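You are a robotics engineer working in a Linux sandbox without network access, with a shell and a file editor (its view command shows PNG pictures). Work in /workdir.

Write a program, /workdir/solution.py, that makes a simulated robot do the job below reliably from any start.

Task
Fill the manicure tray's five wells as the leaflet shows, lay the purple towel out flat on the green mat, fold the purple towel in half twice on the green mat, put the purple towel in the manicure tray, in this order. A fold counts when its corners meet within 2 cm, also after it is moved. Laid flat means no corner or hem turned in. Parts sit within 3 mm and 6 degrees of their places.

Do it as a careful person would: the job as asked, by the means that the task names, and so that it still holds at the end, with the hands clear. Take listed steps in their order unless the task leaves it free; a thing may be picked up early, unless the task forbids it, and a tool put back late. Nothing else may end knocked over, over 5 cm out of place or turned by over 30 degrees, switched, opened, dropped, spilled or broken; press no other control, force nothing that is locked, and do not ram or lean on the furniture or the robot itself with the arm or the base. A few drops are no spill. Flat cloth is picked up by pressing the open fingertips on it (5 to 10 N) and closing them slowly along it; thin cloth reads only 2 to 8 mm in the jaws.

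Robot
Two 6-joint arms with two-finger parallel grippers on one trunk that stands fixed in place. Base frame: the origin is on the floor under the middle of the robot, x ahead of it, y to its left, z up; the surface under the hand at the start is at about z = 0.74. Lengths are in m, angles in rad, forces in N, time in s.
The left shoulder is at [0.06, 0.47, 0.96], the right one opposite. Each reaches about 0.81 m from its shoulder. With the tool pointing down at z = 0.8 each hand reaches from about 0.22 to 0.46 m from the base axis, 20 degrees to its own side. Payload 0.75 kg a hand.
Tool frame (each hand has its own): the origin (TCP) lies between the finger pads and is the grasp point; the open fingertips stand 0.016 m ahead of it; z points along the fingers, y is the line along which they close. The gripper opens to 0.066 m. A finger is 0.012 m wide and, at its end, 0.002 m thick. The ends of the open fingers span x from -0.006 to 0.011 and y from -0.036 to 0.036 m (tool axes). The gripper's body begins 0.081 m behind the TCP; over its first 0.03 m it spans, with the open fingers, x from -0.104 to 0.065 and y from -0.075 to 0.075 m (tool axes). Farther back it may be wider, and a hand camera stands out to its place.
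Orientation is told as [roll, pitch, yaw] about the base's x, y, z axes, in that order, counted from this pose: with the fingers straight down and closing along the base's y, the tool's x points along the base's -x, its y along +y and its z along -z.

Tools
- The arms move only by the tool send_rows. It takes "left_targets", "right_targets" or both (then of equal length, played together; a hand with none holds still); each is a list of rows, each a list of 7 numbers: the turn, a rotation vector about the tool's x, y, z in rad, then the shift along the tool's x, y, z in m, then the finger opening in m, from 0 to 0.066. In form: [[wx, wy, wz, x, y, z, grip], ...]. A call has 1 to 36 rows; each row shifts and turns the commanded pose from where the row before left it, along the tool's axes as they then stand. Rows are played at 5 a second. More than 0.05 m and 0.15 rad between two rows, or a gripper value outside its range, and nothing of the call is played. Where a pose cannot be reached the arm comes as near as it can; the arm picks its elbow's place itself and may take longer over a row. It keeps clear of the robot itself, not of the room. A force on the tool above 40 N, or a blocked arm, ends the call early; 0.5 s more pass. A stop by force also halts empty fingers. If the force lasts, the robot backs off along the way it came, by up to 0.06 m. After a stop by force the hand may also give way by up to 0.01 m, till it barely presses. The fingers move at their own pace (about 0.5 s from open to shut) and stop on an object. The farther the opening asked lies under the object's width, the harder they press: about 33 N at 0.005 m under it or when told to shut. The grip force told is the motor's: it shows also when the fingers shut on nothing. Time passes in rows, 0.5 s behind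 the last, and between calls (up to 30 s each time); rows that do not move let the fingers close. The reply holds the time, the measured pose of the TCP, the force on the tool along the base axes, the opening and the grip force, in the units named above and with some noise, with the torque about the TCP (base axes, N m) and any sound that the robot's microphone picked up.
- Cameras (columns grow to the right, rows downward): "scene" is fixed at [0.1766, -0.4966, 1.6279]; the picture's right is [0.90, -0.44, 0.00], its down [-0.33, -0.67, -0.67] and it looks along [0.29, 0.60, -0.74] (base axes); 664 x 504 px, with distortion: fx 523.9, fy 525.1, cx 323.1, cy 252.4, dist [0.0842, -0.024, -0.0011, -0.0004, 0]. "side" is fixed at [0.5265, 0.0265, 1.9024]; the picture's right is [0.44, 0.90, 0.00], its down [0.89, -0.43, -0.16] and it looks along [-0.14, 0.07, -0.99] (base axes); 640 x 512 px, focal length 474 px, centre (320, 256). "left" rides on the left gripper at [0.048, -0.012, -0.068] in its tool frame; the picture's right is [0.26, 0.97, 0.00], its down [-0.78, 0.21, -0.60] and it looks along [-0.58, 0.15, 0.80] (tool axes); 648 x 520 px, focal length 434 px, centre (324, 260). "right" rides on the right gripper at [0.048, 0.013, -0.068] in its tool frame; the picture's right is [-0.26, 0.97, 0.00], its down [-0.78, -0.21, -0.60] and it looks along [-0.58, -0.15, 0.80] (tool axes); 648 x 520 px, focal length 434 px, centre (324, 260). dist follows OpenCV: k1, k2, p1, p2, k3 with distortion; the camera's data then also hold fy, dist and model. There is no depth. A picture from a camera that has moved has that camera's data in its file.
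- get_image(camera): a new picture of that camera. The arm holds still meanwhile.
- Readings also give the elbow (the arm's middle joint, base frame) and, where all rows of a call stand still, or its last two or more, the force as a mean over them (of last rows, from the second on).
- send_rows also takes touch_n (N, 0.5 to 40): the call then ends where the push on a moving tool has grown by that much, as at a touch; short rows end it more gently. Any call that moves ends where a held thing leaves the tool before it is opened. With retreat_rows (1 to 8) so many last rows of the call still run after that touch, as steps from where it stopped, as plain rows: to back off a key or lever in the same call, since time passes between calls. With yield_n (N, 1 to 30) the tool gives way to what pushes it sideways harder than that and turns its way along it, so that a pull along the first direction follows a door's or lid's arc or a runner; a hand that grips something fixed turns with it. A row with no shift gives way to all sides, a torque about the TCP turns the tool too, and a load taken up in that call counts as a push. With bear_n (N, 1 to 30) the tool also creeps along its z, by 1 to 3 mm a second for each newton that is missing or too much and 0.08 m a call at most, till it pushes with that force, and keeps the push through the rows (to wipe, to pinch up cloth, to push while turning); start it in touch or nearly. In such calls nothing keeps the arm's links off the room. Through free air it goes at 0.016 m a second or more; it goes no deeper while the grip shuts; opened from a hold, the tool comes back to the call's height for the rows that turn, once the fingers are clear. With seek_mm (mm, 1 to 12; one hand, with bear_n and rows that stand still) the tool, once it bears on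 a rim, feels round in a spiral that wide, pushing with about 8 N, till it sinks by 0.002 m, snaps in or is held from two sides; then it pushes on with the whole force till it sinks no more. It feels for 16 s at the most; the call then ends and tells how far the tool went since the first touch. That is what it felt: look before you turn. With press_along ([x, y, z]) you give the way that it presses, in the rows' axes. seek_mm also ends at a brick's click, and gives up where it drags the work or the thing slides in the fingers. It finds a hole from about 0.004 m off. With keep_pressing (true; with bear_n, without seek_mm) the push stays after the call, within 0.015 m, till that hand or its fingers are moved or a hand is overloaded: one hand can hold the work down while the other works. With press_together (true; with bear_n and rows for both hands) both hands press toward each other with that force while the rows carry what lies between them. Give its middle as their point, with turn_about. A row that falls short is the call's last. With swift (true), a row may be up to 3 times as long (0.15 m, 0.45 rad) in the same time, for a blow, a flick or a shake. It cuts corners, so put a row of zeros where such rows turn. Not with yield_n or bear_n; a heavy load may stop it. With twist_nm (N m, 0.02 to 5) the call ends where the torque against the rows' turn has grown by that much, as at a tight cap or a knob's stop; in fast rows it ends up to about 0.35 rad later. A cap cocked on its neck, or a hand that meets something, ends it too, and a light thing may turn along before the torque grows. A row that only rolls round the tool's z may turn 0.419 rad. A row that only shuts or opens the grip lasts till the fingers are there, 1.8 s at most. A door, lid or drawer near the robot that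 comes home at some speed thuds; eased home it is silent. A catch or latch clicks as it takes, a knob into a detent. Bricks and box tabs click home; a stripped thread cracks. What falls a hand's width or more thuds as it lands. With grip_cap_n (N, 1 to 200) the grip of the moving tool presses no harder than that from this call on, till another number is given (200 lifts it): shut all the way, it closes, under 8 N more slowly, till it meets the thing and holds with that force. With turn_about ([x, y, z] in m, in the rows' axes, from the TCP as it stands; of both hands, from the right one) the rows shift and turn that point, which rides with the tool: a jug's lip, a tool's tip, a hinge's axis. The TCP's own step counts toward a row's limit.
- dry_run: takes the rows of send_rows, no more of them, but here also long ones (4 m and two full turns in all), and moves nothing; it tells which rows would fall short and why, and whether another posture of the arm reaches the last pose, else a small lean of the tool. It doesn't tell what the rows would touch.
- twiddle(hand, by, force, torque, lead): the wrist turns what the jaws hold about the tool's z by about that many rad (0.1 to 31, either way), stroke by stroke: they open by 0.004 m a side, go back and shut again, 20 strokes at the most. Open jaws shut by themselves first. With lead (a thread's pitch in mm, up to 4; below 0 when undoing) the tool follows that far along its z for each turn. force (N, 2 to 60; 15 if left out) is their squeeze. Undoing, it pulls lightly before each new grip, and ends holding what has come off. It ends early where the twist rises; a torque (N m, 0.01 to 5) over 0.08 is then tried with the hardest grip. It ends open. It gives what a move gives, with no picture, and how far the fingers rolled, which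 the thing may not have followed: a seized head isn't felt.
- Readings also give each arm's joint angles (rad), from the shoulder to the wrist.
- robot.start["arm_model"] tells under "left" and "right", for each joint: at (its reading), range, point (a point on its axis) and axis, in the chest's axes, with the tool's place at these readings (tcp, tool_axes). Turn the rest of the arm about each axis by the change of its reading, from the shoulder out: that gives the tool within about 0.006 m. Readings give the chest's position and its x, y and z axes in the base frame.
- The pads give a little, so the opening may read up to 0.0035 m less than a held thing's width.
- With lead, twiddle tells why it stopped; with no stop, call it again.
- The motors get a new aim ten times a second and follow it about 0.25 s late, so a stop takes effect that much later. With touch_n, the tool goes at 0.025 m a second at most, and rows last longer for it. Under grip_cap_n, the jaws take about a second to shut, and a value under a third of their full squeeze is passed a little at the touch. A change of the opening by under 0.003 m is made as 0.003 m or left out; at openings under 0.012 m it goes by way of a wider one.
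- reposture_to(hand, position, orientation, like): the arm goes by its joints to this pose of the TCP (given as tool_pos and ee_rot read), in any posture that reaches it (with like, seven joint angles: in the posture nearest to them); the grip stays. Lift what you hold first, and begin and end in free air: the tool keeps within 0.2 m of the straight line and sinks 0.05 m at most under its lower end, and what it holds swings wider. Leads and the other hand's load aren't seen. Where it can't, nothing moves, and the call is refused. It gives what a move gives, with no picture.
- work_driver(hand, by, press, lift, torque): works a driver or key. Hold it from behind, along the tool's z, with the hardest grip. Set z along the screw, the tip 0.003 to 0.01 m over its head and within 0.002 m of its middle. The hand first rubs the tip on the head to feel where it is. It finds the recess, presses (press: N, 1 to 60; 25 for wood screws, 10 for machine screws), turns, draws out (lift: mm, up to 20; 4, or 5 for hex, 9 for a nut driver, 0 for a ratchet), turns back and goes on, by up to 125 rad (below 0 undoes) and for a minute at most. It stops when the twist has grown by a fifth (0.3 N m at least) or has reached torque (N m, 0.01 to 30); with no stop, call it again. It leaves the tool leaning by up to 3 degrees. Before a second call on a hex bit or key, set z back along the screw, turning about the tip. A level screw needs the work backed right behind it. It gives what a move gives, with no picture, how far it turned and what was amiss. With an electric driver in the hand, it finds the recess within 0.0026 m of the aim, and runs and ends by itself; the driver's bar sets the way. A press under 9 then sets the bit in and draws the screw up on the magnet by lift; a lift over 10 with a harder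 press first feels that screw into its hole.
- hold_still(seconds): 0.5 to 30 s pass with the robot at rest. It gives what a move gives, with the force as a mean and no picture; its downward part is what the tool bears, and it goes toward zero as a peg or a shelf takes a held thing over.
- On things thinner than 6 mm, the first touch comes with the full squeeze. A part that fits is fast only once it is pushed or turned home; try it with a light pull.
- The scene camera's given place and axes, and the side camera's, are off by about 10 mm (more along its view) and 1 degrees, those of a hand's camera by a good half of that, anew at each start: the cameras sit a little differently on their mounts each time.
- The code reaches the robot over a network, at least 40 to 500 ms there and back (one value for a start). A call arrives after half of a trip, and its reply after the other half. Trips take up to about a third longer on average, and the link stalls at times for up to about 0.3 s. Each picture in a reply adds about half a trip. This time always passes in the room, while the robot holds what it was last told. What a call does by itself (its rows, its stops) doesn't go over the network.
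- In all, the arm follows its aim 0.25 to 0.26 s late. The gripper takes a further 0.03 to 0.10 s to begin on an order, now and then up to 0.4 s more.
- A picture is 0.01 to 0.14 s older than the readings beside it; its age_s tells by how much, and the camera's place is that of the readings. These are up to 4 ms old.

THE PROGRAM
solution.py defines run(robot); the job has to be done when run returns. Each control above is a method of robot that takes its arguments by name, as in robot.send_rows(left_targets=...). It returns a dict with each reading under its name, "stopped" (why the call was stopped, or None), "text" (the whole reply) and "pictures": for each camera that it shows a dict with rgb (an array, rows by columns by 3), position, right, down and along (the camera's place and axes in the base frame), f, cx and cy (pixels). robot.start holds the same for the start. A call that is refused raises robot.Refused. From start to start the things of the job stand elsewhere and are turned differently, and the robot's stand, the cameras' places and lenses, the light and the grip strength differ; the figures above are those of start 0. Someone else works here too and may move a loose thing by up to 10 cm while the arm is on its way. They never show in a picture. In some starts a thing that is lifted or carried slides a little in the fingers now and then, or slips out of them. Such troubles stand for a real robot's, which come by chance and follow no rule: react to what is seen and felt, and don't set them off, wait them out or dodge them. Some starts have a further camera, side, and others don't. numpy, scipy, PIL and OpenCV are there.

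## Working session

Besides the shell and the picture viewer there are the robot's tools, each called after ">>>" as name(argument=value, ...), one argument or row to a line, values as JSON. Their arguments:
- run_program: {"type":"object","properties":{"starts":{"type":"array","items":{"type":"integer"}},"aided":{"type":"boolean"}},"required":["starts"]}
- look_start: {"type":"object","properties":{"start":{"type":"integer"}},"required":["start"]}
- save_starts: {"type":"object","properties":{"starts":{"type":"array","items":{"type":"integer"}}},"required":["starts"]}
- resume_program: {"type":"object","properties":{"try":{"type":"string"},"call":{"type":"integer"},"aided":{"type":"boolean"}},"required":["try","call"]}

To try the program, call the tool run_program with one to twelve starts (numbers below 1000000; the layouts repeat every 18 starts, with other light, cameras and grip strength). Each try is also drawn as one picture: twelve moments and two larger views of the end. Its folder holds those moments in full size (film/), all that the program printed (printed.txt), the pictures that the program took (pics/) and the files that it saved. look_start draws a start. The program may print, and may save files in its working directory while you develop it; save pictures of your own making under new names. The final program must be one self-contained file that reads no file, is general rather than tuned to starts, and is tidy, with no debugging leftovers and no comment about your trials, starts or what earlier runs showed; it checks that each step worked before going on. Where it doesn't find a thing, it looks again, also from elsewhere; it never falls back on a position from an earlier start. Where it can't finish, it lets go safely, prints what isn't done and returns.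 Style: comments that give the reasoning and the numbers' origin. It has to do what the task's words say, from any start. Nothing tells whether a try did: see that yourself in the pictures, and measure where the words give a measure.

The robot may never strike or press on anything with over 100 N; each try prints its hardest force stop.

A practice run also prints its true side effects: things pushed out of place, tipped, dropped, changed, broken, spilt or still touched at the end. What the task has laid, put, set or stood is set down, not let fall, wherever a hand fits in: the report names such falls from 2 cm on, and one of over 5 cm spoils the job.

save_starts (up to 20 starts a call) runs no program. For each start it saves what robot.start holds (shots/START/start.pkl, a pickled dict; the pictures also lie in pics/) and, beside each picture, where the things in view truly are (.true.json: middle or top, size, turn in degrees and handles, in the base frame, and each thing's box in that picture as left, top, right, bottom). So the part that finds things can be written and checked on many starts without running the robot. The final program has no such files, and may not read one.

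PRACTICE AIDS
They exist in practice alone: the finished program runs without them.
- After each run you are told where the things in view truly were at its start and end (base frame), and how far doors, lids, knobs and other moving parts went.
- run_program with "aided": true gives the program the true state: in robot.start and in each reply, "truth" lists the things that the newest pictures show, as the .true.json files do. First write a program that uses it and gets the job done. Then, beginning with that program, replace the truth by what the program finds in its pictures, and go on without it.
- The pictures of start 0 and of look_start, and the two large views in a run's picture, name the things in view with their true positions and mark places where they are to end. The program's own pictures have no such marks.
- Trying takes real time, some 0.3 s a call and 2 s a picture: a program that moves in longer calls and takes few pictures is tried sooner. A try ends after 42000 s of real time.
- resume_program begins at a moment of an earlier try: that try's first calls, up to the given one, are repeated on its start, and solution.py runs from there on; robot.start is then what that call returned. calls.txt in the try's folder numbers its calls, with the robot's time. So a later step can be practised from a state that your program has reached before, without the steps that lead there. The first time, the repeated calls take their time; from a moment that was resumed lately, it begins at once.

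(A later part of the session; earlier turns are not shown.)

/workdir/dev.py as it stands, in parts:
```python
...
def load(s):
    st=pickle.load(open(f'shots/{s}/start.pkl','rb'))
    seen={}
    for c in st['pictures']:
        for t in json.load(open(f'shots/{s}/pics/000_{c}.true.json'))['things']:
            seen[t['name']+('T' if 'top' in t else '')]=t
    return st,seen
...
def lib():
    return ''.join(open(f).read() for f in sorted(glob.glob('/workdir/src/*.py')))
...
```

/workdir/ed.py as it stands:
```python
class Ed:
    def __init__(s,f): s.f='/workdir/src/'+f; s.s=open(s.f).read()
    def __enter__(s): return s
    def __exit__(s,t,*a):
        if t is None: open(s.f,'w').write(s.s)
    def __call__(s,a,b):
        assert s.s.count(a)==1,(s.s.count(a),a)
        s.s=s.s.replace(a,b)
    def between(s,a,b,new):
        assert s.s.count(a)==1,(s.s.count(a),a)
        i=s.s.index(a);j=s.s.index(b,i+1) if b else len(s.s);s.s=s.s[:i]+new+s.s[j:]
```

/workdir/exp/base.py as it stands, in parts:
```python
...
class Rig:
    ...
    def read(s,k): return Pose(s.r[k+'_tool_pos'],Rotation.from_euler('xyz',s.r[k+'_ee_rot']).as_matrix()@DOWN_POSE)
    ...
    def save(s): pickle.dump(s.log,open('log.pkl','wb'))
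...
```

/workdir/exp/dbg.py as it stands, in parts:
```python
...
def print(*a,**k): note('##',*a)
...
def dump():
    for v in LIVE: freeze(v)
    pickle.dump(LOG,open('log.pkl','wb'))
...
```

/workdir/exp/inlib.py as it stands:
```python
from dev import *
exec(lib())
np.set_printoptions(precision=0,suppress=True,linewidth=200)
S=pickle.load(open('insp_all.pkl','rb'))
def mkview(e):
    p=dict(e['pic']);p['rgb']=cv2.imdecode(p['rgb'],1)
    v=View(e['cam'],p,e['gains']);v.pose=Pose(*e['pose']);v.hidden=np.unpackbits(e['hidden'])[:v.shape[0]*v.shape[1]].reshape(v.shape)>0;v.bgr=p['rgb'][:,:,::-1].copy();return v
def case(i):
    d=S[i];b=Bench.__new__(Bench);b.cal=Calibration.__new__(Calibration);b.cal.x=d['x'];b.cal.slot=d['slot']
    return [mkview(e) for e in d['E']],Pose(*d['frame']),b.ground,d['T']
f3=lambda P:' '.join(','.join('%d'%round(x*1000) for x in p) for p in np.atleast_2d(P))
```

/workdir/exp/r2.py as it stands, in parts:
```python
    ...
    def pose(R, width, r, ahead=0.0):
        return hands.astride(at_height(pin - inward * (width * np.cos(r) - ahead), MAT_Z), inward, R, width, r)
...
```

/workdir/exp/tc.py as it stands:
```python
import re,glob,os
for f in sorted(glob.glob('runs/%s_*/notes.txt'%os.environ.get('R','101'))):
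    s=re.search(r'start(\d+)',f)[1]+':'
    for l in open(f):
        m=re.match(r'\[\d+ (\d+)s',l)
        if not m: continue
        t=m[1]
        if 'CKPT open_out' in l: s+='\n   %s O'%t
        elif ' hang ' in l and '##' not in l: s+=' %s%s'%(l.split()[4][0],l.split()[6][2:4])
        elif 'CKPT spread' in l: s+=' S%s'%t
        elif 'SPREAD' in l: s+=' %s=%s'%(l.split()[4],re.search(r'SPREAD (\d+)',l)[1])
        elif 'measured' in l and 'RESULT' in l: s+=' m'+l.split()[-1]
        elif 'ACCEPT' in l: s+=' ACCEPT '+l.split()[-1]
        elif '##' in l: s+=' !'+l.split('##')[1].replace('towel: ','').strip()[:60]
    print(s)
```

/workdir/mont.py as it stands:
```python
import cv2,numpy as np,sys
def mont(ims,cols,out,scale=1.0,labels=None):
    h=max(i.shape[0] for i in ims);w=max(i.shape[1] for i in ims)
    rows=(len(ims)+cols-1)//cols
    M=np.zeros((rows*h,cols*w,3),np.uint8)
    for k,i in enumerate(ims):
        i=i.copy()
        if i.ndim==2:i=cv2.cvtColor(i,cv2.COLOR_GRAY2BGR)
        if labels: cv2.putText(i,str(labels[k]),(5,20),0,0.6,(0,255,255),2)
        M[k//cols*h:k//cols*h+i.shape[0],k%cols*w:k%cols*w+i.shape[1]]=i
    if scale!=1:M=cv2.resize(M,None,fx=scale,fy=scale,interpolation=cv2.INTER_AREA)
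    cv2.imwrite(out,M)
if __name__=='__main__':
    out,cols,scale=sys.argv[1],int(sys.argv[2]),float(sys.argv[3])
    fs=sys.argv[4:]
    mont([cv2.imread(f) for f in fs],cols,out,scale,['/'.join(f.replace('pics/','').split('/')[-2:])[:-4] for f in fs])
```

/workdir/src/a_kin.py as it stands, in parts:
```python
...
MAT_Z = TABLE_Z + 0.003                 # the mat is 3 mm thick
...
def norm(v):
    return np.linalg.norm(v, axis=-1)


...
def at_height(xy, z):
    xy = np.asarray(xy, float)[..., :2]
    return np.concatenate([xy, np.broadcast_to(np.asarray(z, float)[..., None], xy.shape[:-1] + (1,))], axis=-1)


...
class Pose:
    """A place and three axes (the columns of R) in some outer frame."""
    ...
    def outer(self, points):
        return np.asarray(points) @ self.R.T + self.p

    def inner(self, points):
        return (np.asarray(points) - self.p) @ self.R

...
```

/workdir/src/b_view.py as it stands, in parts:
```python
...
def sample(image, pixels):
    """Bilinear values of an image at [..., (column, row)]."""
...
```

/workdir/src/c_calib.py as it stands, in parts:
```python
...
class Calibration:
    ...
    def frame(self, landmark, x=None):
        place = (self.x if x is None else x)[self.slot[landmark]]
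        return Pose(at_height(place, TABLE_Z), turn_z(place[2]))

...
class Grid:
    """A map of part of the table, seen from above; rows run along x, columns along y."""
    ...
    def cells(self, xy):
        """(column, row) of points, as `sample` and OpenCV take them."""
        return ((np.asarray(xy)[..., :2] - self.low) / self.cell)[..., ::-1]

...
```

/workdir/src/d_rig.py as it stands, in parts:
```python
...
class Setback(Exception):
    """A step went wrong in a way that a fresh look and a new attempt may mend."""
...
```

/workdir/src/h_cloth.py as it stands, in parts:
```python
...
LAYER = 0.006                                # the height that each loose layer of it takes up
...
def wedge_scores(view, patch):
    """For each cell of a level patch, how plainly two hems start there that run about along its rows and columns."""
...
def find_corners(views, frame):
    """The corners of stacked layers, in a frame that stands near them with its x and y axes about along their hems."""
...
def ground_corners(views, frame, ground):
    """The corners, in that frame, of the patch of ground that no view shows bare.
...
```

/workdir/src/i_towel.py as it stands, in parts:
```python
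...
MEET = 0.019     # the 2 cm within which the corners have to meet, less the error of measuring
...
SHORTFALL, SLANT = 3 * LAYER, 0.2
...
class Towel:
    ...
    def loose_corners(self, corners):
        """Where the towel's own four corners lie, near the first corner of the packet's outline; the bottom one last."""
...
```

View /workdir/v/m.png

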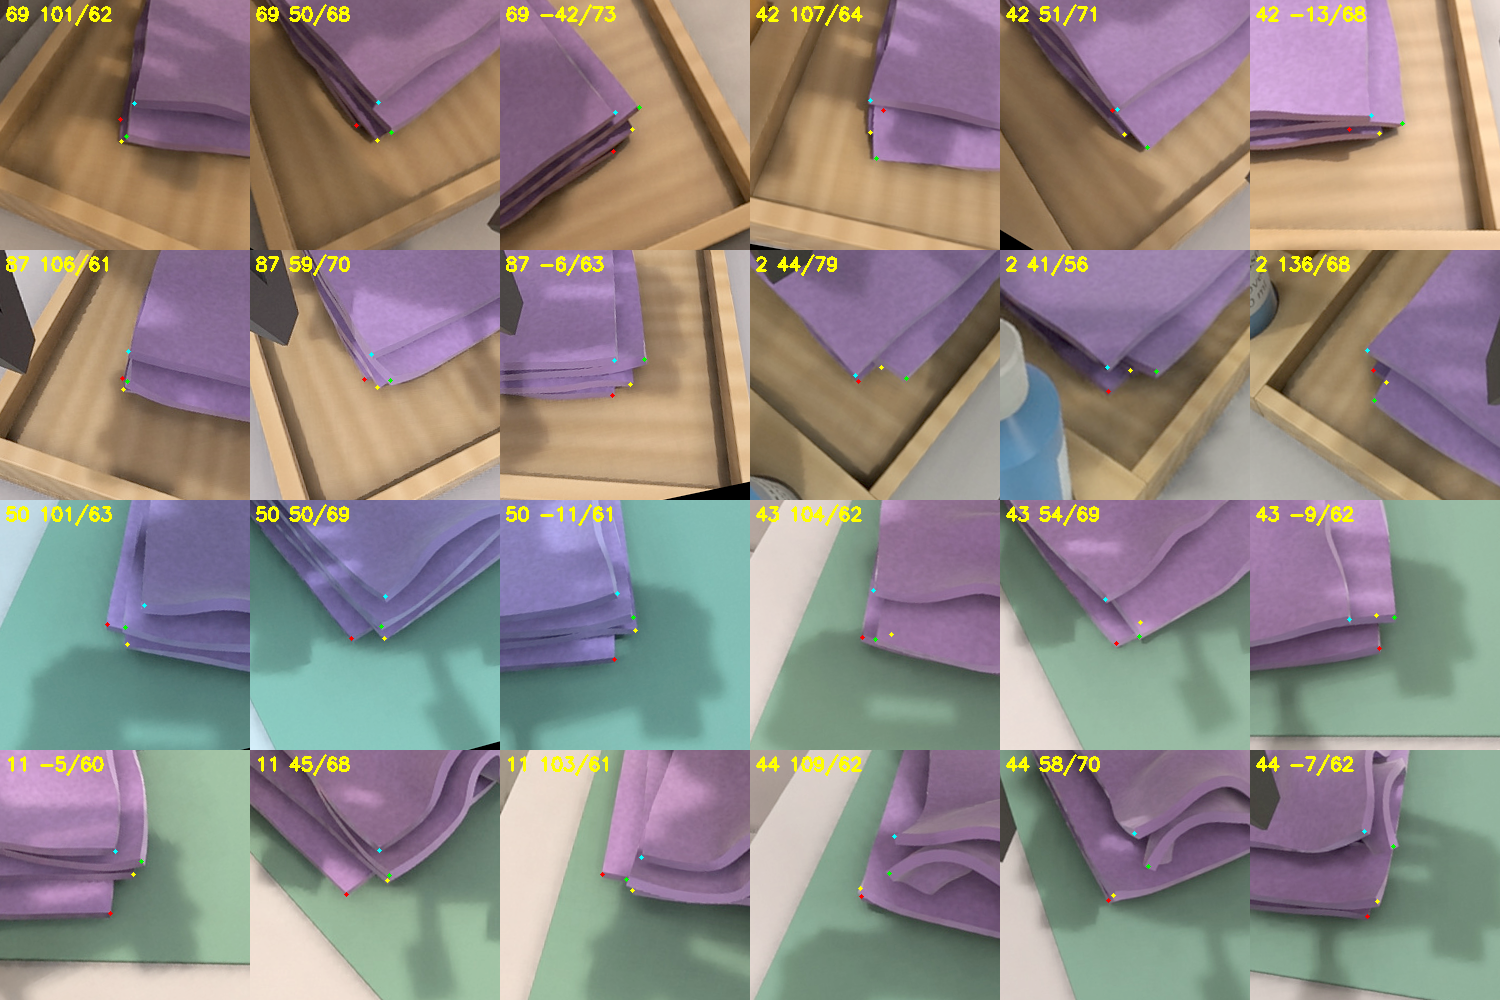

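```bash
cd /workdir && cat > exp/in11.py <<'E'
exec(open('exp/inlib.py').read())
O=[]
grid = Grid((-0.04, -0.04), (0.07, 0.07), 0.0005)
for i in range(len(S)):
    vs,fr,g,T=case(i);W=fr.outer(T)
    fr=Pose(at_height(fr.p,g(fr.outer([.04,.04,0]))[2]+3*LAYER),fr.R);T=fr.inner(W)
    O.append(dict(i=i,tray=fr.p[1]>.3,T=T,z=fr.p[2],G=ground_corners(vs,fr,g),eyes=[fr.inner(v.pose.p) for v in vs],W=[ndimage.gaussian_filter(wedge_scores(v, fr.outer(at_height(grid.xy, 0.0))), 1.0).astype(np.float32) for v in vs]))
pickle.dump(O,open('insp_w.pkl','wb'))
E
time python3 - < exp/in11.py; cat > exp/in12lib.py <<'E'
from dev import *
exec(lib())
import collections
f3=lambda P:' '.join(','.join('%d'%round(x*1000) for x in p) for p in np.atleast_2d(P))
O=pickle.load(open('insp_w.pkl','rb'));grid = Grid((-0.04, -0.04), (0.07, 0.07), 0.0005)
def cands(o,thr=.1,hi=.035,n=12):
    heights = np.arange(MAT_Z + 0.001 - o['z'], 0.022, 0.0015)
    places = np.vstack([at_height(Grid((-.02,-.02),(hi,hi),.001).xy.reshape(-1, 2), z) for z in heights])
    eyes=o['eyes']
    al=np.array([sample(w, grid.cells(eye + (places - eye) * eye[2] / (eye[2] - places[:, 2:]))) for w,eye in zip(o['W'],eyes)]);scores=al[:3].copy();found=[];sc=[]
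    while len(found)<n:
        joint = [0.4, 0.6] @ np.sort(scores, axis=0)[:2]
        if joint.max()<thr: break
        k=joint.argmax();found.append(places[k]);sc.append(np.r_[joint[k],al[:3,k],al[3:,norm(places-places[k])<.0025].max(1)])
        offsets = places - found[-1]
        scores[:, norm(offsets * [1, 1, 0.8]) < 0.005] = 0
        for ray, score in zip(found[-1] - eyes, scores):
            aside = (offsets - ray * offsets[:, 2:] / ray[2])[:, :2]
            score[(norm(aside) < 0.003) | ((aside.min(axis=1) > -0.001) & (offsets[:, 2] < -LAYER))] = 0
    return np.reshape(found,(-1,3)),sc
def lab(p,T):
    d=norm((T-p)*[1,1,.5]);return 'A0 A1 B2 B3'.split()[d.argmin()] if d.min()<.004 else 'x'
E
cat > exp/in12.py <<'E'
exec(open('exp/in12lib.py').read())
C=[cands(o) for o in O];pickle.dump(C,open('insp_c.pkl','wb'))
for o,(F,sc) in zip(O,C):
    L=[lab(p,o['T']) for p in F];top=[l for l,s in zip(L,sc) if s[0]>.24]
    if 'B3' not in top or 'B2' not in top or 'x' in top:
        print('#%d%s t%.0f'%(o['i'],'T' if o['tray'] else 'm',pdist(o['T'][:,:2]).max()*1000),*['%s%s:%d'%(l,'' if l!='x' else '('+f3(p)+')',s[0]*100) for l,p,s in list(zip(L,F,sc))[:8] if s[0]>.14])
E
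time python3 - < exp/in12.py
```

```text
#2T t19 B2:52 A0:49 B3:21
#5m t33 B2:57 B3:34 x(24,21,2):24
#6m t18 A0:70 B3:48 x(9,0,-7):35 x(0,-2,9):15
#11m t17 A0:65 B2:42 A1:25 B3:22
#15m t21 B2:65 x(8,20,-1):41 B3:29 x(32,9,12):16 x(2,21,21):15 x(20,1,20):14 x(26,1,20):14
#16m t19 B2:70 B3:47 x(8,19,-1):37 x(3,16,20):17 x(34,1,-1):16 x(-3,14,8):15
#18m t19 B2:67 A1:54 B3:32 x(2,12,0):31 A0:20
#19m t13 B2:55 B3:49 x(9,16,-3):31 B3:22 A0:16 x(1,24,-12):15
#32m t19 A1:63 B3:48 x(8,0,-6):23 x(1,18,-9):18 x(13,16,8):15
#33T t21 x(3,13,-5):102 A1:73 B3:67 B2:55 x(6,13,-13):35
#34m t30 A0:66 A1:50 B3:43 B2:41 x(1,19,-12):33 A1:21 x(-4,21,5):17 x(-8,18,18):16
#42T t21 B2:80 A1:53 x(2,25,-2):49 x(2,30,-5):41 x(2,17,-4):32 x(0,20,3):27 B3:20 B3:16
#43m t18 A0:72 B2:35 x(5,17,-1):22
#44m t16 A1:58 A0:20 x(12,18,9):19 B3:17
#48m t12 A1:63 B3:27 B2:22 B3:18 B2:15
#49T t19 A1:62 B3:54 B2:47 B3:32 x(3,10,-7):30 x(-2,25,-11):15
#50m t15 A1:65 A0:60 B3:19 B2:18
#58m t37 A0:56 B2:53 A1:34 B3:19 x(2,26,-6):15 x(-3,8,-7):14
#61m t21 A1:84 B3:41 x(-2,7,-9):26 B2:18 x(-2,15,-1):17 x(0,31,20):15
#65T t15 A1:86 B2:45 x(6,7,-11):43 B3:24 x(1,24,-13):15 x(4,4,13):14
#69T t17 x(6,25,-11):108 x(2,14,4):82 A1:75 B2:62 x(-5,35,10):58 x(-4,35,22):49 x(-8,32,22):38 x(2,6,-7):23
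#73T t14 A1:75 B3:40 A0:28 B2:20 B2:14
#76T t21 A1:71 x(-3,12,-2):38 B2:27 x(0,31,-7):18 B3:14 x(22,13,6):14
#83T t28 A1:63 B2:59 A0:46 B3:18 B3:18
#87T t13 A1:76 B2:25 B3:18 A0:17
#91m t21 A1:76 B3:36 B2:21 x(16,3,12):18
#94m t18 A1:68 B2:61 x(11,14,6):25 A0:22 B3:21
#99m t32 A1:64 A0:60 x(17,30,8):38 B2:34 x(21,35,6):20
#101m t18 A0:71 B2:49 B3:39 A1:27 x(3,7,-13):26 x(6,22,-6):19
real	1m16.508s
user	1m16.556s
sys	0m0.348s

real	0m18.055s
user	0m17.886s
sys	0m0.364s
```

```bash
cd /workdir && cat > exp/in13.py <<'E'
exec(open('exp/in12lib.py').read())
C=pickle.load(open('insp_c.pkl','rb'))
def judge(o,F,sc,levels,apart):
    lowest=o['G'];s=np.array([x[0] for x in sc])
    for least in levels:
        found=F[s>least]
        upper=found[found[:,2]>-2*LAYER];upper=upper[np.argsort(upper@[.7,.7,1]),:2];lower=np.vstack([found[found[:,2]<=-2*LAYER,:2],lowest])
        if len(upper)<2 or not len(lower) or upper[-1,1]+lower[:,1].max()-2*upper[:-1,1].min()<SHORTFALL/2: continue
        m=pdist(np.vstack([upper,lower])).max()*1000
        second=np.vstack([found[found[:,2]<-1.5*LAYER,:2],lowest])
        return m,(lowest[:,1].max()-second[:,1].min())*1000 if len(lowest) else 0
    return 99,0
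for levels in ((.24,),(.24,.2,.16)):
    R=[]
    for o,(F,sc) in zip(O,C):
        m,ap=judge(o,F,sc,levels,0);t=pdist(o['T'][:,:2]).max()*1000;ok=m<19 and (ap>2.5 or not o['tray']);R.append((int(o['tray']),int(ok),int(t<20)))
        if len(levels)>1 and (ok!=(t<20) or (o['tray'] and m<19)): print(o['i'],'T' if o['tray'] else 'm','t%.1f m%.1f ap%.1f'%(t,m,ap),ok)
    print(sorted(collections.Counter(R).items()))
E
python3 - < exp/in13.py
```

```text
[((0, 0, 0), 26), ((0, 0, 1), 13), ((0, 1, 0), 2), ((0, 1, 1), 33), ((1, 0, 0), 11), ((1, 0, 1), 5), ((1, 1, 1), 12)]
1 m t18.8 m24.8 ap2.5 False
2 T t18.9 m22.4 ap9.0 False
9 T t16.5 m17.6 ap8.8 True
17 m t20.1 m14.1 ap0.0 True
18 m t19.1 m20.7 ap12.3 False
20 T t18.1 m17.8 ap4.3 True
21 m t18.6 m19.9 ap0.0 False
22 T t19.7 m26.3 ap2.5 False
29 T t14.9 m16.7 ap0.0 False
33 T t20.6 m15.8 ap0.3 False
46 m t18.2 m19.6 ap8.3 False
49 T t18.7 m11.4 ap2.8 True
54 T t18.8 m18.6 ap5.8 True
57 T t13.9 m13.0 ap2.5 True
59 m t20.0 m19.1 ap0.0 False
60 m t18.1 m19.4 ap0.0 False
63 T t17.3 m14.9 ap10.8 True
65 T t14.8 m12.5 ap4.3 True
69 T t16.6 m36.1 ap3.8 False
71 T t17.5 m17.6 ap10.3 True
73 T t14.3 m12.0 ap11.8 True
76 T t21.4 m12.6 ap1.8 False
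77 m t18.4 m21.2 ap0.0 False
80 m t16.1 m19.5 ap7.0 False
81 T t22.4 m15.6 ap1.3 False
85 T t16.1 m16.0 ap9.8 True
87 T t13.4 m14.9 ap6.8 True
90 T t17.9 m17.8 ap10.3 True
92 m t21.5 m14.8 ap0.3 True
95 T t18.4 m18.9 ap9.8 True
98 m t17.0 m19.5 ap0.3 False
[((0, 0, 0), 26), ((0, 0, 1), 9), ((0, 1, 0), 2), ((0, 1, 1), 37), ((1, 0, 0), 11), ((1, 0, 1), 4), ((1, 1, 1), 13)]
```

```bash
cd /workdir && python3 - <<'E'
from ed import Ed
with Ed('h_cloth.py') as r:
    r('''    """The corners of stacked layers, in a frame that stands near them with its x and y axes about along their hems."""''',
      '''    """The corners of stacked layers and how plainly each shows, in a frame whose x and y run about along their hems."""''')
    r('scores, found = np.array(scores), []','scores, found, plainness = np.array(scores), [], []')
    r('''        if joint.max() < 0.24:                             # wrinkles, and hems that only seem to cross, stay below this
            break
        found.append(places[joint.argmax()])
''','''        if joint.max() < min(PLAINNESS):
            break
        found.append(places[joint.argmax()])
        plainness.append(joint.max())
''')
    r('return np.reshape(found, (-1, 3))','return np.reshape(found, (-1, 3)), np.array(plainness)')
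    r('''RIDGE = 0.036                                # the breadth of cloth that is gathered into a ridge
''','''RIDGE = 0.036                                # the breadth of cloth that is gathered into a ridge
PLAINNESS = (0.24, 0.2, 0.16)                # a corner's score: wrinkles stay under the first, and few pass the last
''')
with Ed('i_towel.py') as r:
    r('''    def loose_corners(self, corners):
        """Where the towel's own four corners lie, near the first corner of the packet's outline; the bottom one last."""''',
'''    def loose_corners(self, corners, strict=False):
        """Where the towel's own corners lie, near the first corner of the packet's outline; the bottom one last.

        The second layer may droop over the bottom one and pass for it. With `strict` both have to be seen.
        """''')
    r.between('''        found, lowest = find_corners(''','''    # ---- putting away''','''        (candidates, plainness), lowest = find_corners(views[:3], frame), ground_corners(views, frame, bench.ground)
        for least in PLAINNESS:
            found = candidates[plainness > least]
            upper = found[found[:, 2] > -2 * LAYER]
            upper = upper[np.argsort(upper @ [0.7, 0.7, 1.0]), :2]
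            lower = np.vstack([found[found[:, 2] <= -2 * LAYER, :2], lowest])
            # Top and bottom share the shortfall. If half of that is missing, a fainter corner was overlooked.
            if len(upper) > 1 and len(lower) and upper[-1, 1] + lower[:, 1].max() - 2 * upper[:-1, 1].min() > SHORTFALL / 2:
                break
        else:
            raise Setback("its corners cannot be made out")
        # Being short, the bottom layer can only peep out beside the second one's long hem.
        peeps = np.vstack([lowest, found[found[:, 2] < -1.5 * LAYER, :2]]) @ [-1, 1]
        if strict and not any(peep > peeps.min() + 0.003 for peep in peeps[:len(lowest)]):
            raise Setback("its bottom corner is hidden")
        return frame.outer(at_height(np.vstack([upper, lower[np.argsort(lower.sum(axis=1))]]), 0.0))[:, :2]

''')
    r('if pdist(self.loose_corners(corners)).max() > MEET','if pdist(self.loose_corners(corners, strict=True)).max() > MEET')
E
R=101 python3 - < exp/tc.py | cut -c1-200
```

```text
102:
   504 O r45 S596 fold2=26 !it does not lie neatly folded
   800 O l40 r42 l48 S983 fold2=18 m17.9 stow=21 m47.2 !its corners have come apart in the tray
   1310 O l48 S1401 !it does not lie neatly folded
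   1588 O r39 l41 r48 S1767 fold2=17 !its corners cannot be made out
   1992 O l46 S2078 fold2=18 !its corners cannot be made out !time
103:
   520 O r32 l48 S659 S707 fold2=24 m23.3 !its corners do not meet
   930 O l41 r44
   1064 O r45
   1152 O !a move ended early: stopped in row 11 (left hand): the force
   1196 O r45
   1285 O l48
   1370 O l48 S1452 fold2=18 m19.6 !its corners do not meet
   1668 O l48 S1755 fold2=22 m24.8 !its corners do not meet
   1983 O l43 !the towel is not in the fingers
   2068 O r39 l48
   2199 O r45 S2287 fold2=12 m11.7 stow=19 m27.8 !its corners have come apart in the tray !time
105: !remover bottle: it is no longer where it was !remover bottle: the tray is no longer where it was !nail buffer: the tray is no longer where it was !nail buffer: the tray is no longer where it was
   2087 O r34 l46 S2231 S2279 fold2=16 !its corners cannot be made out !time
106:
   489 O r31 l45
   621 O l46 S709 fold2=22 m22.0 !its corners do not meet
   922 O l48 S1013 fold2=26 m26.2 !its corners do not meet
   1225 O l48 S1312 fold2=16 m18.8 stow=19 m18.6 ACCEPT 18.8
   1645 O l47 S1734 fold2=19 m21.2 !its corners do not meet
   1940 O l42 r42 l48 S2118 fold2=13 m13.0 stow=14 m13.0 ACCEPT 13.9 !time
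90:
   525 O r47 S618 fold2=35 !its corners cannot be made out
   860 O l28 r48 S1009 fold2=19 m20.0 !its corners do not meet
   1247 O l45
   1340 O l46 S1431 fold2=18 m19.1 !its corners do not meet
   1672 O l45
   1767 O r48
   1856 O r47 S1948 fold2=20 m19.4 !its corners do not meet
   2186 O l40 r48 S2327 fold2=14 m15.3 stow=17 m24.0 !its corners have come apart in the tray !time
91:
   510 O r44 S605 fold2=12 m13.3 stow=15 m11.4 ACCEPT 14.8
   998 O l48 S1089 S1141 fold2=19 m20.2 !its corners do not meet
   1362 O l41 r48 S1504
   1556 O l42 r44 l48 S1747 fold2=32 m33.2 !its corners do not meet
   1978 O l42 r42 l48 S2167 fold2=12 m14.3 stow=17 m53.2 !its corners have come apart in the tray !time
92:
   468 O r44 S558 fold2=14 m12.5 stow=17 m17.1 ACCEPT 17.5
   908 O l47 S998 fold2=13 m11.5 stow=14 m12.0 ACCEPT 14.3
   1354 O l48
   1445 O l48 S1536 fold2=23 m23.3 !its corners do not meet
   1749 O l41 r48 S1886 fold2=15 m14.3 stow=21 m12.4 ACCEPT 21.4
   2248 O l47 S2335 fold2=20 m20.2 !its corners do not meet !time
93:
   621 O r42 l48 S768 fold2=27 m27.8 !its corners do not meet
   1000 O l40 r43 l43 r43 l48 S1293 fold2=15 !its corners cannot be made out
   1528 O l45 S1618 fold2=16 m18.4 stow=22 m15.6 ACCEPT 22.4
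   1993 O l48 S2084
   2136 O l47 S2224 fold2=18 m18.0 stow=28 m28.2 !its corners have come apart in the tray !time
94:
   462 O r32 l39 r46 S644 fold2=15 m15.5 stow=16 m16.0 ACCEPT 16.1
   998 O l45 S1079 fold2=12 m13.4 stow=13 !its corners cannot be made out
   1404 O l48 S1487 fold2=20 m20.6 !its corners do not meet
   1714 O l41 r48 S1841 !it does not lie neatly folded
   2003 O r38 l41 r47 S2174 fold2=18 m18.7 stow=18 m18.0 ACCEPT 17.9 !time
97:
   515 O r48 S607
   665 O r43 l44 r44
   849 O l45
   934 O l48 S1018 !it does not lie neatly folded
   1211 O r48
   1302 O !a move ended early: stopped in row 4 (left hand): the force 
   1340 O l48
   1427 O l45 S1511 fold2=20 m20.6 !its corners do not meet
   1756 O l40 r39 l48 S1932 fold2=21 m14.8 stow=22 m22.8 !its corners have come apart in the tray !time
98:
   451 O r44 !the towel is not in the fingers
   536 O !a move ended early: stopped in row 6 (right hand): the force
   565 O !a move ended early: stopped in row 3 (right hand): the force
   594 O l47
   683 O r44 l42 r48 S860 !it does not lie neatly folded
   1021 O r36 l40 r41 l46 S1236 S1279 !it does not lie neatly folded
   1431 O r37 l40 r46 S1602 fold2=17 m15.8 stow=18 m18.9 ACCEPT 18.4
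   1937 O !a move ended early: stopped in row 5 (left hand): the held t
   1972 O l23 r38 l47 S2146 fold2=25 !its corners cannot be made out !time
99:
   522 O r46 S608 fold2=37 m38.9 !its corners do not meet
   824 O l40 r41 l48 S991 fold2=18 m20.6 !its corners do not meet
   1205 O l45 S1290 fold2=31 m32.6 !its corners do not meet
   1507 O l39 r39 l48 S1680 fold2=36 !it does not lie neatly folded
   1874 O l43 r47 S2002 S2048 fold2=21 m22.1 !its corners do not meet
   2263 O l48 S2347 fold2=18 !its corners cannot be made out !time
```

```bash
cd /workdir && cat > exp/vc.py <<'E'
import re,glob,numpy as np
np.set_printoptions(precision=1,suppress=True,linewidth=200)
D={}
for f in sorted(glob.glob('runs/101_*/notes.txt')):
    s=re.search(r'start(\d+)',f)[1];one=None
    for l in open(f):
        if 'RESULT hand' in l: hand=int(l.split()[-1])
        if 'RESULT fold1' in l: one=np.array([x.split(',') for x in l.split('|')[1].split()],float)[:,:2];turn=float(l.split()[-1])
        if 'RESULT fold2' in l:
            P=np.array([x.split(',') for x in l.split('|')[1].split()],float)[:,:2]
            D.setdefault(s,[]).append(np.r_[one[0]-one[1],one[3]-one[2],P[0]-P[1],P[3]-P[2],P[2]-P[1],float(re.search(r'SPREAD (\d+)',l)[1]),hand])
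for s,d in D.items():
    print(s,' | '.join('%d,%d %d,%d > %d,%d %d,%d %d,%d =%d%s'%(*x[:-1],'+' if x[-1]>0 else '-') for x in d))
A=np.vstack(list(D.values()));print('mean',A.mean(0),'\nmed ',np.median(A,0),'\nsd  ',A.std(0,ddof=1))
w=np.sqrt(sum(((np.array(d)-np.mean(d,0))**2).sum(0) for d in D.values())/(len(A)-len(D)));print('within',w)
for h in (1,-1): print(h,(A[:,-1]==h).sum(),A[A[:,-1]==h].mean(0))
np.save('vc.npy',A)
E
python3 - < exp/vc.py
```

```text
102 5,0 3,1 > 5,1 -11,23 24,-12 =26+ | -1,7 1,9 > 0,6 1,15 3,-12 =18- | -12,-1 -12,0 > -12,0 -3,17 -5,-7 =17+ | -1,4 3,6 > -1,4 0,11 14,-6 =18+
103 15,-1 11,-2 > 14,-3 1,24 15,-18 =24+ | 0,9 1,10 > 1,9 5,7 4,-9 =18- | 12,1 12,-1 > 12,0 4,17 13,-3 =22+ | 5,7 8,9 > 5,7 6,8 3,-4 =12-
105 -9,9 7,10 > -10,10 7,4 -1,2 =16-
106 -7,9 5,9 > -4,10 3,13 7,-9 =22- | 5,-4 -15,-2 > 5,-4 -2,23 17,-20 =26+ | -4,1 -5,2 > -4,1 -5,15 2,-7 =16+ | 2,5 2,5 > 2,5 -6,18 10,-7 =19+ | 8,5 5,6 > 8,4 5,12 4,-4 =13-
90 -1,-1 -20,-1 > -1,-2 -23,27 27,-10 =35+ | 3,0 -1,0 > 2,-1 2,19 6,-10 =19+ | 7,3 6,3 > 8,3 3,18 3,-6 =18+ | 11,6 13,6 > 11,5 10,17 0,-1 =20- | 7,8 11,8 > 8,6 7,13 2,-4 =14-
91 8,6 1,6 > 8,5 2,12 3,-5 =12- | 11,3 6,6 > 12,4 3,15 0,4 =19- | 0,-1 -14,-1 > 0,-1 -3,18 8,13 =32+ | 4,6 4,9 > 5,6 3,12 4,-2 =12-
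92 6,7 6,7 > 6,6 6,13 5,-7 =14- | 0,9 4,8 > 0,9 6,10 3,-3 =13- | 1,6 6,6 > 2,5 -1,24 12,-15 =23- | 6,6 4,8 > 7,6 6,14 1,-3 =15- | -6,10 6,11 > -5,11 5,12 -2,-9 =20-
93 1,0 2,1 > 2,-1 -1,18 21,-17 =27+ | 4,5 0,6 > 4,4 1,14 6,-11 =15- | 8,4 5,6 > 8,4 5,14 7,-8 =16- | -7,5 3,8 > -6,6 0,9 6,-8 =18-
94 0,9 5,9 > 2,7 4,8 3,-8 =15- | 4,7 2,9 > 4,7 2,9 6,-5 =12- | -1,1 3,1 > 0,1 -8,19 19,-6 =20+ | -4,10 5,11 > -3,11 6,5 5,-5 =18-
97 10,9 10,8 > 11,8 5,9 16,-6 =20- | -22,9 6,13 > -19,11 5,5 -11,-1 =21+
98 -2,8 7,6 > 0,8 9,14 6,-8 =17- | -4,-1 -24,5 > -4,-1 -21,15 12,-5 =25+
99 -3,2 2,4 > -3,3 -10,22 26,-20 =37+ | -7,8 3,9 > -6,8 0,11 2,-8 =18- | -10,11 0,12 > -8,12 1,31 16,-8 =31- | -1,-2 -13,-2 > -1,-3 -15,33 20,-19 =36+ | -5,9 1,11 > -4,9 5,8 2,-11 =21- | -4,1 2,3 > -4,1 -2,18 9,-8 =18+
mean [ 0.7  4.7  1.7  5.6  1.2  4.5  0.4 15.1  7.7 -7.3 20.  -0.2] 
med  [ 0.   5.5  3.   6.   1.5  5.   2.  14.   6.  -7.  18.  -1. ] 
sd   [7.1 4.  8.  4.2 6.8 4.3 7.1 6.5 8.2 6.1 6.4 1. ]
within [6.4 4.  8.  4.3 6.1 4.2 7.3 6.1 8.7 5.2 6.4 1. ]
1 19 [-0.2  0.8 -2.7  1.8  0.1  0.7 -5.  18.9 12.1 -8.9 24.   1. ]
-1 27 [ 1.3  7.3  4.8  8.3  2.1  7.1  4.1 12.3  4.6 -6.2 17.1 -1. ]
```

```bash
cd /workdir && grep -n "SLANT\|SKEW" exp/e*.py | cut -c1-220 | head -20; for d in runs/0[89]*_start*/ runs/100_*/; do [ -f $d/notes.txt ] && echo -n "$(basename $d | sed 's/_start/_/'):$(grep -c 'RESULT fold1' $d/notes.txt) "; done; ls runs/101_start92 | head -30 | tr '\n' ' '
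```

```text
exp/e20.py:26:            globals().update(SLANT=float(rng.choice([.1,.22])));t.put_down();q=t.lay_flat();note('RESULT slant',SLANT)
080_38:0 081_38:0 082_38:0 083_38:0 084_38:0 085_38:0 086_38:0 087_38:0 088_38:0 089_38:0 090_38:0 091_50:3 091_51:3 091_52:4 091_53:3 091_54:4 091_55:3 091_56:4 091_57:3 091_58:0 091_59:3 091_66:4 091_67:3 092_56:0 093_56:0 094_56:0 095_56:0 096_50:0 096_56:0 097_38:0 098_38:0 099_38:0 100_68:5 100_69:4 100_70:0 100_71:0 100_72:5 100_73:3 100_74:4 100_76:4 100_78:4 100_79:3 100_81:3 100_85:3 calls.txt ckpt_1013.pkl ckpt_1033.pkl ckpt_1068.pkl ckpt_1079.pkl ckpt_1168.pkl ckpt_1212.pkl ckpt_1233.pkl ckpt_1253.pkl ckpt_1288.pkl ckpt_1303.pkl ckpt_298.pkl ckpt_341.pkl ckpt_362.pkl ckpt_382.pkl ckpt_414.pkl ckpt_429.pkl ckpt_516.pkl ckpt_560.pkl ckpt_581.pkl ckpt_601.pkl ckpt_636.pkl ckpt_651.pkl ckpt_736.pkl ckpt_780.pkl ckpt_822.pkl ckpt_843.pkl ckpt_863.pkl ckpt_895.pkl ckpt_906.pkl 
```

```bash
cd /workdir && cat > exp/vd.py <<'E'
import re,glob,numpy as np
np.set_printoptions(precision=1,suppress=True,linewidth=200)
D={}
for f in sorted(glob.glob('runs/091_*/notes.txt')+glob.glob('runs/10?_*/notes.txt')):
    sl=f[5:8]
    for l in open(f):
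        if 'RESULT slant' in l: sl=f[5:8]+' '+l.split()[-1]
        if 'RESULT hand' in l: hand=int(l.split()[-1])
        if 'RESULT fold1' in l:
            one=np.array([x.split(',') for x in l.split('|')[1].split()],float)[:,:2]
            D.setdefault((sl,hand),[]).append(np.r_[one[0]-one[1],one[3]-one[2],[np.nan]*5])
        if 'RESULT fold2' in l:
            P=np.array([x.split(',') for x in l.split('|')[1].split()],float)[:,:2]
            D[sl,hand][-1][4:]=np.r_[P[3]-P[2],P[2]-P[1],float(re.search(r'SPREAD (\d+)',l)[1])]
for k,d in sorted(D.items()): print(k,len(d),np.nanmedian(d,0),np.nanstd(d,0))
E
python3 - < exp/vd.py; cat exp/e15.py; cat exp/e20.py | cut -c1-200; ls exp | tr '\n' ' '
```

```text
('091 0.1', -1) 7 [ 6.   2.   4.   4.   1.5 16.  -1.5 -5.5 17.5] [4.9 2.3 4.8 2.5 5.3 3.3 5.6 2.5 3.1]
('091 0.1', 1) 4 [ 4.5  0.   4.5 -0.5  1.  17.   8.  -5.  17. ] [5.4 1.9 3.7 3.1 1.7 4.9 0.9 3.3 4.1]
('091 0.22', -1) 15 [ 9.  6.  5.  7.  5. 13. -4. -3. 18.] [5.1 4.4 5.5 2.3 5.7 3.1 4.4 5.7 4.9]
('091 0.22', 1) 11 [ 4.  3.  5.  4.  0. 17.  3. -3. 17.] [4.1 2.5 3.4 2.1 3.  5.7 4.2 6.3 4. ]
('100', -1) 19 [ 2.  5.  1.  8.  2. 15. -3. -5. 19.] [12.3  4.8 11.8  2.7 10.5  6.9  5.1  6.9  8.1]
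('100', 1) 19 [-7.   2.   2.   3.   0.  15.5 -1.  -7.5 18. ] [12.1  4.4 13.2  4.5 10.8  3.6  7.7  6.4  6.8]
('101', -1) 28 [ 2.5  7.   5.   8.   5.  12.   4.  -7.  17. ] [6.5 2.2 3.2 2.1 2.7 5.4 4.3 4.1 4.2]
('101', 1) 23 [-1.  0.  2.  1. -3. 18. 13. -7. 22.] [7.5 3.2 9.5 3.6 7.8 5.8 9.9 7.7 6.6]
_run=run
@spied
def run(robot):
    VERB.clear()
    if robot.start['t']<1: return _run(robot)
    b,tag,ex=restore(robot);t=Towel(b);exec(PRE)
    S=['fold_lengthwise','fold_across','draw_near','stow']
    if tag in S:
        q=ex['q']
        for n in S[S.index(tag):]: q=getattr(t,n)(q)
    else:
        t.last_seen=np.array(ex['at']);t.run()
    f=Filling(b)
    for p in PARTS: f.seat(p)
SPYPICS=[]
PRE=""
SPYPICS=['up','laid','high']
def frame_note(t,tag,plan):
    t.rig.look('left');a=plan.across;T=t.rig.tool('left');s=np.sign(T.R[:2,1]@a);toe=T.outer(NIP-[0,s*t.rig.width('left')/2,0])
    D=(truthc(t.bench)[TRUTH['order']]-toe)*1000;D[:,:2]=D[:,:2]@np.array([a,left_of(a)]).T
    REC[tag]=dict(D=D,w=t.rig.width('left')*1000,z=(toe[2]-MAT_Z)*1000,v=len(LOG)-1,toe=toe)
REC={};ALL=[];CUR=[None,None]
_sp=Hands.spy
def spy(s,tag,sides):
    if CUR[1] and tag in('down','shut','up'): frame_note(CUR[0],tag,CUR[1])
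    else: _sp(s,tag,sides)
Hands.spy=spy
hook(Hands,'pinch',before=lambda s,p:CUR.__setitem__(1,p.get('left') if p.get('left') and (p['left'].opening or 0)>.06 else None))
def rel(t,q):
    ax=np.array(axes_of(q));return (truthc(t.bench)[TRUTH['order'],:2]-q[0])@ax.T*1000
def measure(t,q):
    try: L=t.loose_corners('left',q)
    except Setback as e: note('##',e);L=None
    C=truthc(t.bench)[:,:2]
    return (C if L is None or pdist(L).max()>.03 else L),pdist(C).max()*1000
TMAX=2500
@spied
def run(robot):
    VERB.clear();b=Bench(Rig(robot));Filling(b).run();t=Towel(b);CUR[0]=t;rng=np.random.default_rng()
    while SPY.t<TMAX-400:
        try:
            globals().update(SLANT=float(rng.choice([.1,.22])));t.put_down();q=t.lay_flat();note('RESULT slant',SLANT)
            q=t.fold_across(t.fold_lengthwise(q));q=t.draw_near(q);result(t,'slid',q)
            for i in range(4):
                L,sp=measure(t,q)
                if sp>30 or SPY.t>TMAX: break
                P=dict(OFF=rng.choice([.002,.009]),LAT=0.,DIR=rng.choice([-.3,0,0,.3]),LEAD=rng.choice([0,.008,.016]),REL=rng.choice([.016,.026]));globals().update(P)
                REC.clear();REC.update(P=P,before=rel(t,q),i=i,stow=i==3 or (i>0 and sp<19 and rng.random()<.4))
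                try:
                    if REC['stow']: goal,way=t.berth(np.array(axes_of(q))@(q[2]-q[0]))
                    else: way=unit(q[2]-q[0]);goal=np.array([q[0][0]+.008,b.mat.p[1]+.03])
                    H=.36 if REC['stow'] else .27
                    try: t.lift_packet(q,L,H)
                    finally:
                        if 'up' in REC: frame_note(t,'hung',CUR[1])
                    t.swing_packet(goal,way,[(.22,H)],step=.02,rest=3);q=t.lay_packet(goal,way);REC['after']=rel(t,q);REC['land']=(q[0]-goal)@np.array([way,left_of(way)]).T*1000
                except Setback as e: REC['err']=str(e);raise
                finally: ALL.append(dict(REC));pickle.dump(ALL,open('lifts.pkl','wb'))
                if REC['stow']: measure(t,q);break
        except Setback as e: note('##',e)
    t.put_down()
base.py cal1.pkl cal1.py cal2.py col.py dbg.py e1.py e10.py e11.py e12.py e13.py e14.py e15.py e16.py e17.py e18.py e19.py e2.py e20.py e21.py e22.py e23.py e3.py e4.py e5.py e6.py e7.py e8.py e9.py f2.py f3.py f4.py fh1.py fh2.py fh3.py fh4.py fhlib.py fing.py fing2.py fl.py go.py grip.py hold.py hold2.py hold3.py hold4.py in1.py in10.py in11.py in12.py in12lib.py in13.py in2.py in3.py in4.py in5.py in6.py in7.py in8.py in9.py inlib.py j1.py lab1.py lab2.py lab3.py lab4.py lab5.py lab6.py lag.py lf.py lf2.py lift.py loc.py mc.py mc1.py mc2.py mc2lib.py mc3.py mc3lib.py mc4.py mock.py mock2.py mt.py mt2.py pk.py poses2.pkl poses6.pkl prof.py r1.py r2.py rect.py rect2.npy rect6.npy sc1.py t1.py t2.py t3.py t4.py t5.py t6.py t7.py t8.py ta.py tb.py tc.py v1.py vc.py vc2.py vd.py w.py w1.py w2.py w3.py w4.py w5.py w6.py wall.py wb1.py wb2.py wb3.py wedge.py 
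```

```bash
cd /workdir && cat > exp/mc5.py <<'E'
import re,glob,pickle,numpy as np
np.set_printoptions(precision=2,suppress=True,linewidth=200)
A=np.load('vc.npy');H=A[:,-1]
P=np.stack([A[:,4:6],0*A[:,:2],A[:,8:10],A[:,8:10]+A[:,6:8]],1)
O=pickle.load(open('insp_res2.pkl','rb'));D=[];X=[]
for i,tray,T,_,_ in O:
    if tray: M=O[i-1][2][:,:2]*1000;D.append(T[:,:2]*1000-M);X.append(M[0,0]-M[1,0])
D=np.array(D);X=np.array(X)
sp=lambda Q:np.linalg.norm(Q[...,:,None,:]-Q[...,None,:,:],axis=-1).max((-1,-2))
sg=lambda x:1/(1+np.exp(-x))
def rate(dx,dy,ridge,sl):
    Q=P.copy();Q[:,0]+=[ridge,sl];Q[:,3]+=[ridge,-sl]
    Q[:,2:,0]+=(Q[:,:2,0].min(1)-P[:,:2,0].min(1)-Q[:,2:,0].min(1)+P[:,2:,0].min(1))[:,None]
    Q[:,2:]+=[dx,dy];Z=Q[:,None]+D;w=np.exp(-((Q[:,0,0]-Q[:,1,0])[:,None]-X)**2/2/36)+1e-6;w/=w.sum(1,keepdims=True)
    peep=sg((3-(Z[...,0,0]-Z[...,1,0]))/1.2)
    p=sg((18.6-sp(Q))/.8)*(w*sg((18.8-sp(Z))/.8)*peep).sum(1);return p
print('now',rate(0,0,0,0).mean(),rate(0,0,0,0)[H>0].mean())
import itertools
for sl in (0,2,4,6):
  for ridge in (-4,-2,0,2):
    b=max((rate(dx,dy,ridge,sl).mean(),dx,dy) for dx in range(-9,3) for dy in range(0,10));p=rate(b[1],b[2],ridge,sl);print(sl,ridge,'%.2f'%b[0],b[1:],'+%.2f -%.2f'%(p[H>0].mean(),p[H<0].mean()))
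E
python3 - < exp/mc5.py; cat exp/e22.py | cut -c1-220
```

```text
now 0.1847404667094384 0.10673418881882046
0 -4 0.35 (-4, 6) +0.07 -0.55
0 -2 0.35 (-5, 6) +0.10 -0.54
0 0 0.34 (-7, 6) +0.12 -0.49
0 2 0.30 (-7, 7) +0.11 -0.43
2 -4 0.36 (-4, 7) +0.13 -0.52
2 -2 0.36 (-5, 8) +0.15 -0.51
2 0 0.35 (-6, 8) +0.18 -0.47
2 2 0.32 (-7, 8) +0.18 -0.41
4 -4 0.34 (-5, 8) +0.17 -0.45
4 -2 0.34 (-5, 9) +0.20 -0.45
4 0 0.33 (-7, 9) +0.22 -0.42
4 2 0.30 (-7, 9) +0.22 -0.36
6 -4 0.30 (-6, 9) +0.20 -0.36
6 -2 0.30 (-7, 9) +0.23 -0.35
6 0 0.29 (-7, 9) +0.24 -0.32
6 2 0.26 (-6, 9) +0.25 -0.27
SPYPICS=['high']
def frame_note(t,tag,plan):
    t.rig.look('left');a=plan.across;T=t.rig.tool('left');s=np.sign(T.R[:2,1]@a);toe=T.outer(NIP-[0,s*t.rig.width('left')/2,0])
    D=(truthc(t.bench)[TRUTH['order']]-toe)*1000;D[:,:2]=D[:,:2]@np.array([a,left_of(a)]).T
    REC[tag]=dict(D=D,w=t.rig.width('left')*1000,z=(toe[2]-MAT_Z)*1000,v=len(LOG)-1,toe=toe)
REC={};ALL=[];CUR=[None,None]
_sp=Hands.spy
def spy(s,tag,sides):
    if CUR[1] and tag in('down','shut','up'): frame_note(CUR[0],tag,CUR[1])
    else: _sp(s,tag,sides)
Hands.spy=spy
hook(Hands,'pinch',before=lambda s,p:CUR.__setitem__(1,p.get('left') if p.get('left') and (p['left'].opening or 0)>.06 else None))
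def rel(t,q):
    ax=np.array(axes_of(q));return (truthc(t.bench)[TRUTH['order'],:2]-q[0])@ax.T*1000
def measure(t,q):
    try: L=t.loose_corners(q)
    except Setback as e: note('##',e);L=None
    C=truthc(t.bench)[:,:2]
    return (C if L is None or pdist(L).max()>.03 else L),pdist(C).max()*1000
TMAX=2500
def lifts(t,q,rng,n=3):
    b=t.bench
    for i in range(n):
        L,sp=measure(t,q)
        if sp>24 or SPY.t>TMAX: break
        P=dict(LEAN=rng.choice([.25,.5]),BULGE=rng.choice([0,.015]));globals().update(P);note('RESULT P',*P.values())
        REC.clear();REC.update(P=P,before=rel(t,q),i=i,stow=i==n-1 or rng.random()<.45)
        try:
            if REC['stow']: goal,way=t.berth(np.array(axes_of(q))@(q[2]-q[0]))
            else: way=unit(q[2]-q[0]);goal=np.array([q[0][0]+.008,b.mat.p[1]+.03])
            H=.36 if REC['stow'] else .27
            t.lift_packet(q,L,H)
            t.swing_packet(goal,way,[(.22,H)],step=.02,rest=3);q=t.lay_packet(goal,way);REC['after']=rel(t,q);REC['land']=(q[0]-goal)@np.array([way,left_of(way)]).T*1000
            if REC['stow']: note('RESULT brim',box_distance(b.tray.inner(at_height(q,0.))[:,:2],*COMPARTMENT)*1000)
        except Setback as e: REC['err']=str(e);raise
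        finally: ALL.append(dict(REC));pickle.dump(ALL,open('lifts.pkl','wb'))
        if REC['stow']: measure(t,q);break
hook(Footprint,'oblong',before=lambda s,z,p:REC.update(sides=norm(s.quad()-np.roll(s.quad(),-1,0))*1000,gap=np.percentile(hull_gap(s.outline,s.quad()),[0,100])*1000,fv=len(LOG)))
@spied
def run(robot):
    VERB.clear();rng=np.random.default_rng()
    if robot.start['t']>1:
        b,tag,ex=restore(robot);t=Towel(b);CUR[0]=t;q=t.draw_near(ex['q'][0]);result(t,'slid',q)
        class R:
            choice=lambda s,a:{.15:.15,0:.04}[a[0]]
        return lifts(t,q,R(),1)
    b=Bench(Rig(robot));Filling(b).run();t=Towel(b);CUR[0]=t
    while SPY.t<TMAX-400:
        try:
            P=dict(SHIFT=rng.choice([0,-.008]),ENDZ=rng.choice([.022,.014]),DIP=rng.choice([0,.012]));globals().update(P);t.put_down();q=t.lay_flat();note('RESULT F',*P.values())
            q=t.fold_across(t.fold_lengthwise(q));q=t.draw_near(q);result(t,'slid',q);lifts(t,q,rng)
        except Setback as e: note('##',str(e)[:90])
    t.put_down()
```

```bash
cd /workdir && ls runs/100_start68 | grep -v ckpt | tr '\n' ' '; for r in 091_start50 100_start68 101_start92; do echo "== $r"; grep -A22 "def fold_across" runs/$r/solution.py | grep -n "inset\|pinch\|settle\|carry((\|let_go" | cut -c1-190; grep -A5 "def ridge_plans" runs/$r/solution.py | grep "ridge_plan(" | cut -c1-170; done
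```

```text
calls.txt film film.png log.pkl notes.txt pics printed.txt solution.py == 091_start50
10:        hands.pinch({side: hands.pinch_plan(side, corners[3] + 0.053 * away, -along, 2, 0.1)})
11:        inset = 0.05 * away + 0.05 * along
12:        end = corners[0] + inset
14:        carry((0, 0.93, 0.06, 0.3), (0.003, 0.8, 0.09, 0.6), (0.01, 0.6, 0.12, 0.6), (0.015, 0.45, 0.15, 0.5),
18:        end = end + inset
20:        carry((0.012, 0.17, 0.13, 0.2), (0.006, 0.06, 0.08, 0), (0, 0.015, 0.05, 0))
21:        hands.settle({side: at_height(end, MAT_Z + 0.024)})
22:        hands.let_go({side: -along})
        return {side: self.hands.ridge_plan(side, middle + MIRROR[side] * 0.022 * along, towards(heading(away) - SLANT))
== 100_start68
10:        hands.pinch({side: hands.pinch_plan(side, corners[3] + 0.053 * away, -along, 2, 0.1)})
11:        inset = 0.05 * away + 0.05 * along
12:        end = corners[0] + inset
14:        carry((0, 0.93, 0.06, 0.3), (0.003, 0.8, 0.09, 0.6), (0.01, 0.6, 0.12, 0.6), (0.015, 0.45, 0.15, 0.5),
18:        end = end + inset
20:        carry((0.012, 0.17, 0.13, 0.2), (0.006, 0.06, 0.08, 0), (0, 0.015, 0.05, 0))
21:        hands.settle({side: at_height(end, MAT_Z + 0.024)})
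22:        hands.let_go({side: -along})
        return {side: self.hands.ridge_plan(side, middle + MIRROR[side] * 0.022 * along + SHIFT * away, towards(heading(away) - SLANT))
== 101_start92
10:        hands.pinch({side: hands.pinch_plan(side, corners[3] + 0.053 * away, -along, 2, 0.1)})
11:        inset = 0.0545 * away + 0.054 * along
12:        end = corners[0] + inset
14:        carry((0, 0.93, 0.06, 0.3), (0.003, 0.8, 0.09, 0.6), (0.01, 0.6, 0.12, 0.6), (0.015, 0.45, 0.15, 0.5),
17:        end = end + inset
19:        carry((0.012, 0.17, 0.13, 0.2), (0.006, 0.06, 0.08, 0), (0, 0.015, 0.05, 0))
20:        hands.settle({side: at_height(end, MAT_Z + 0.024)})
21:        hands.let_go({side: -along})
        return {side: self.hands.ridge_plan(side, middle + MIRROR[side] * 0.022 * along - 0.003 * away,
```

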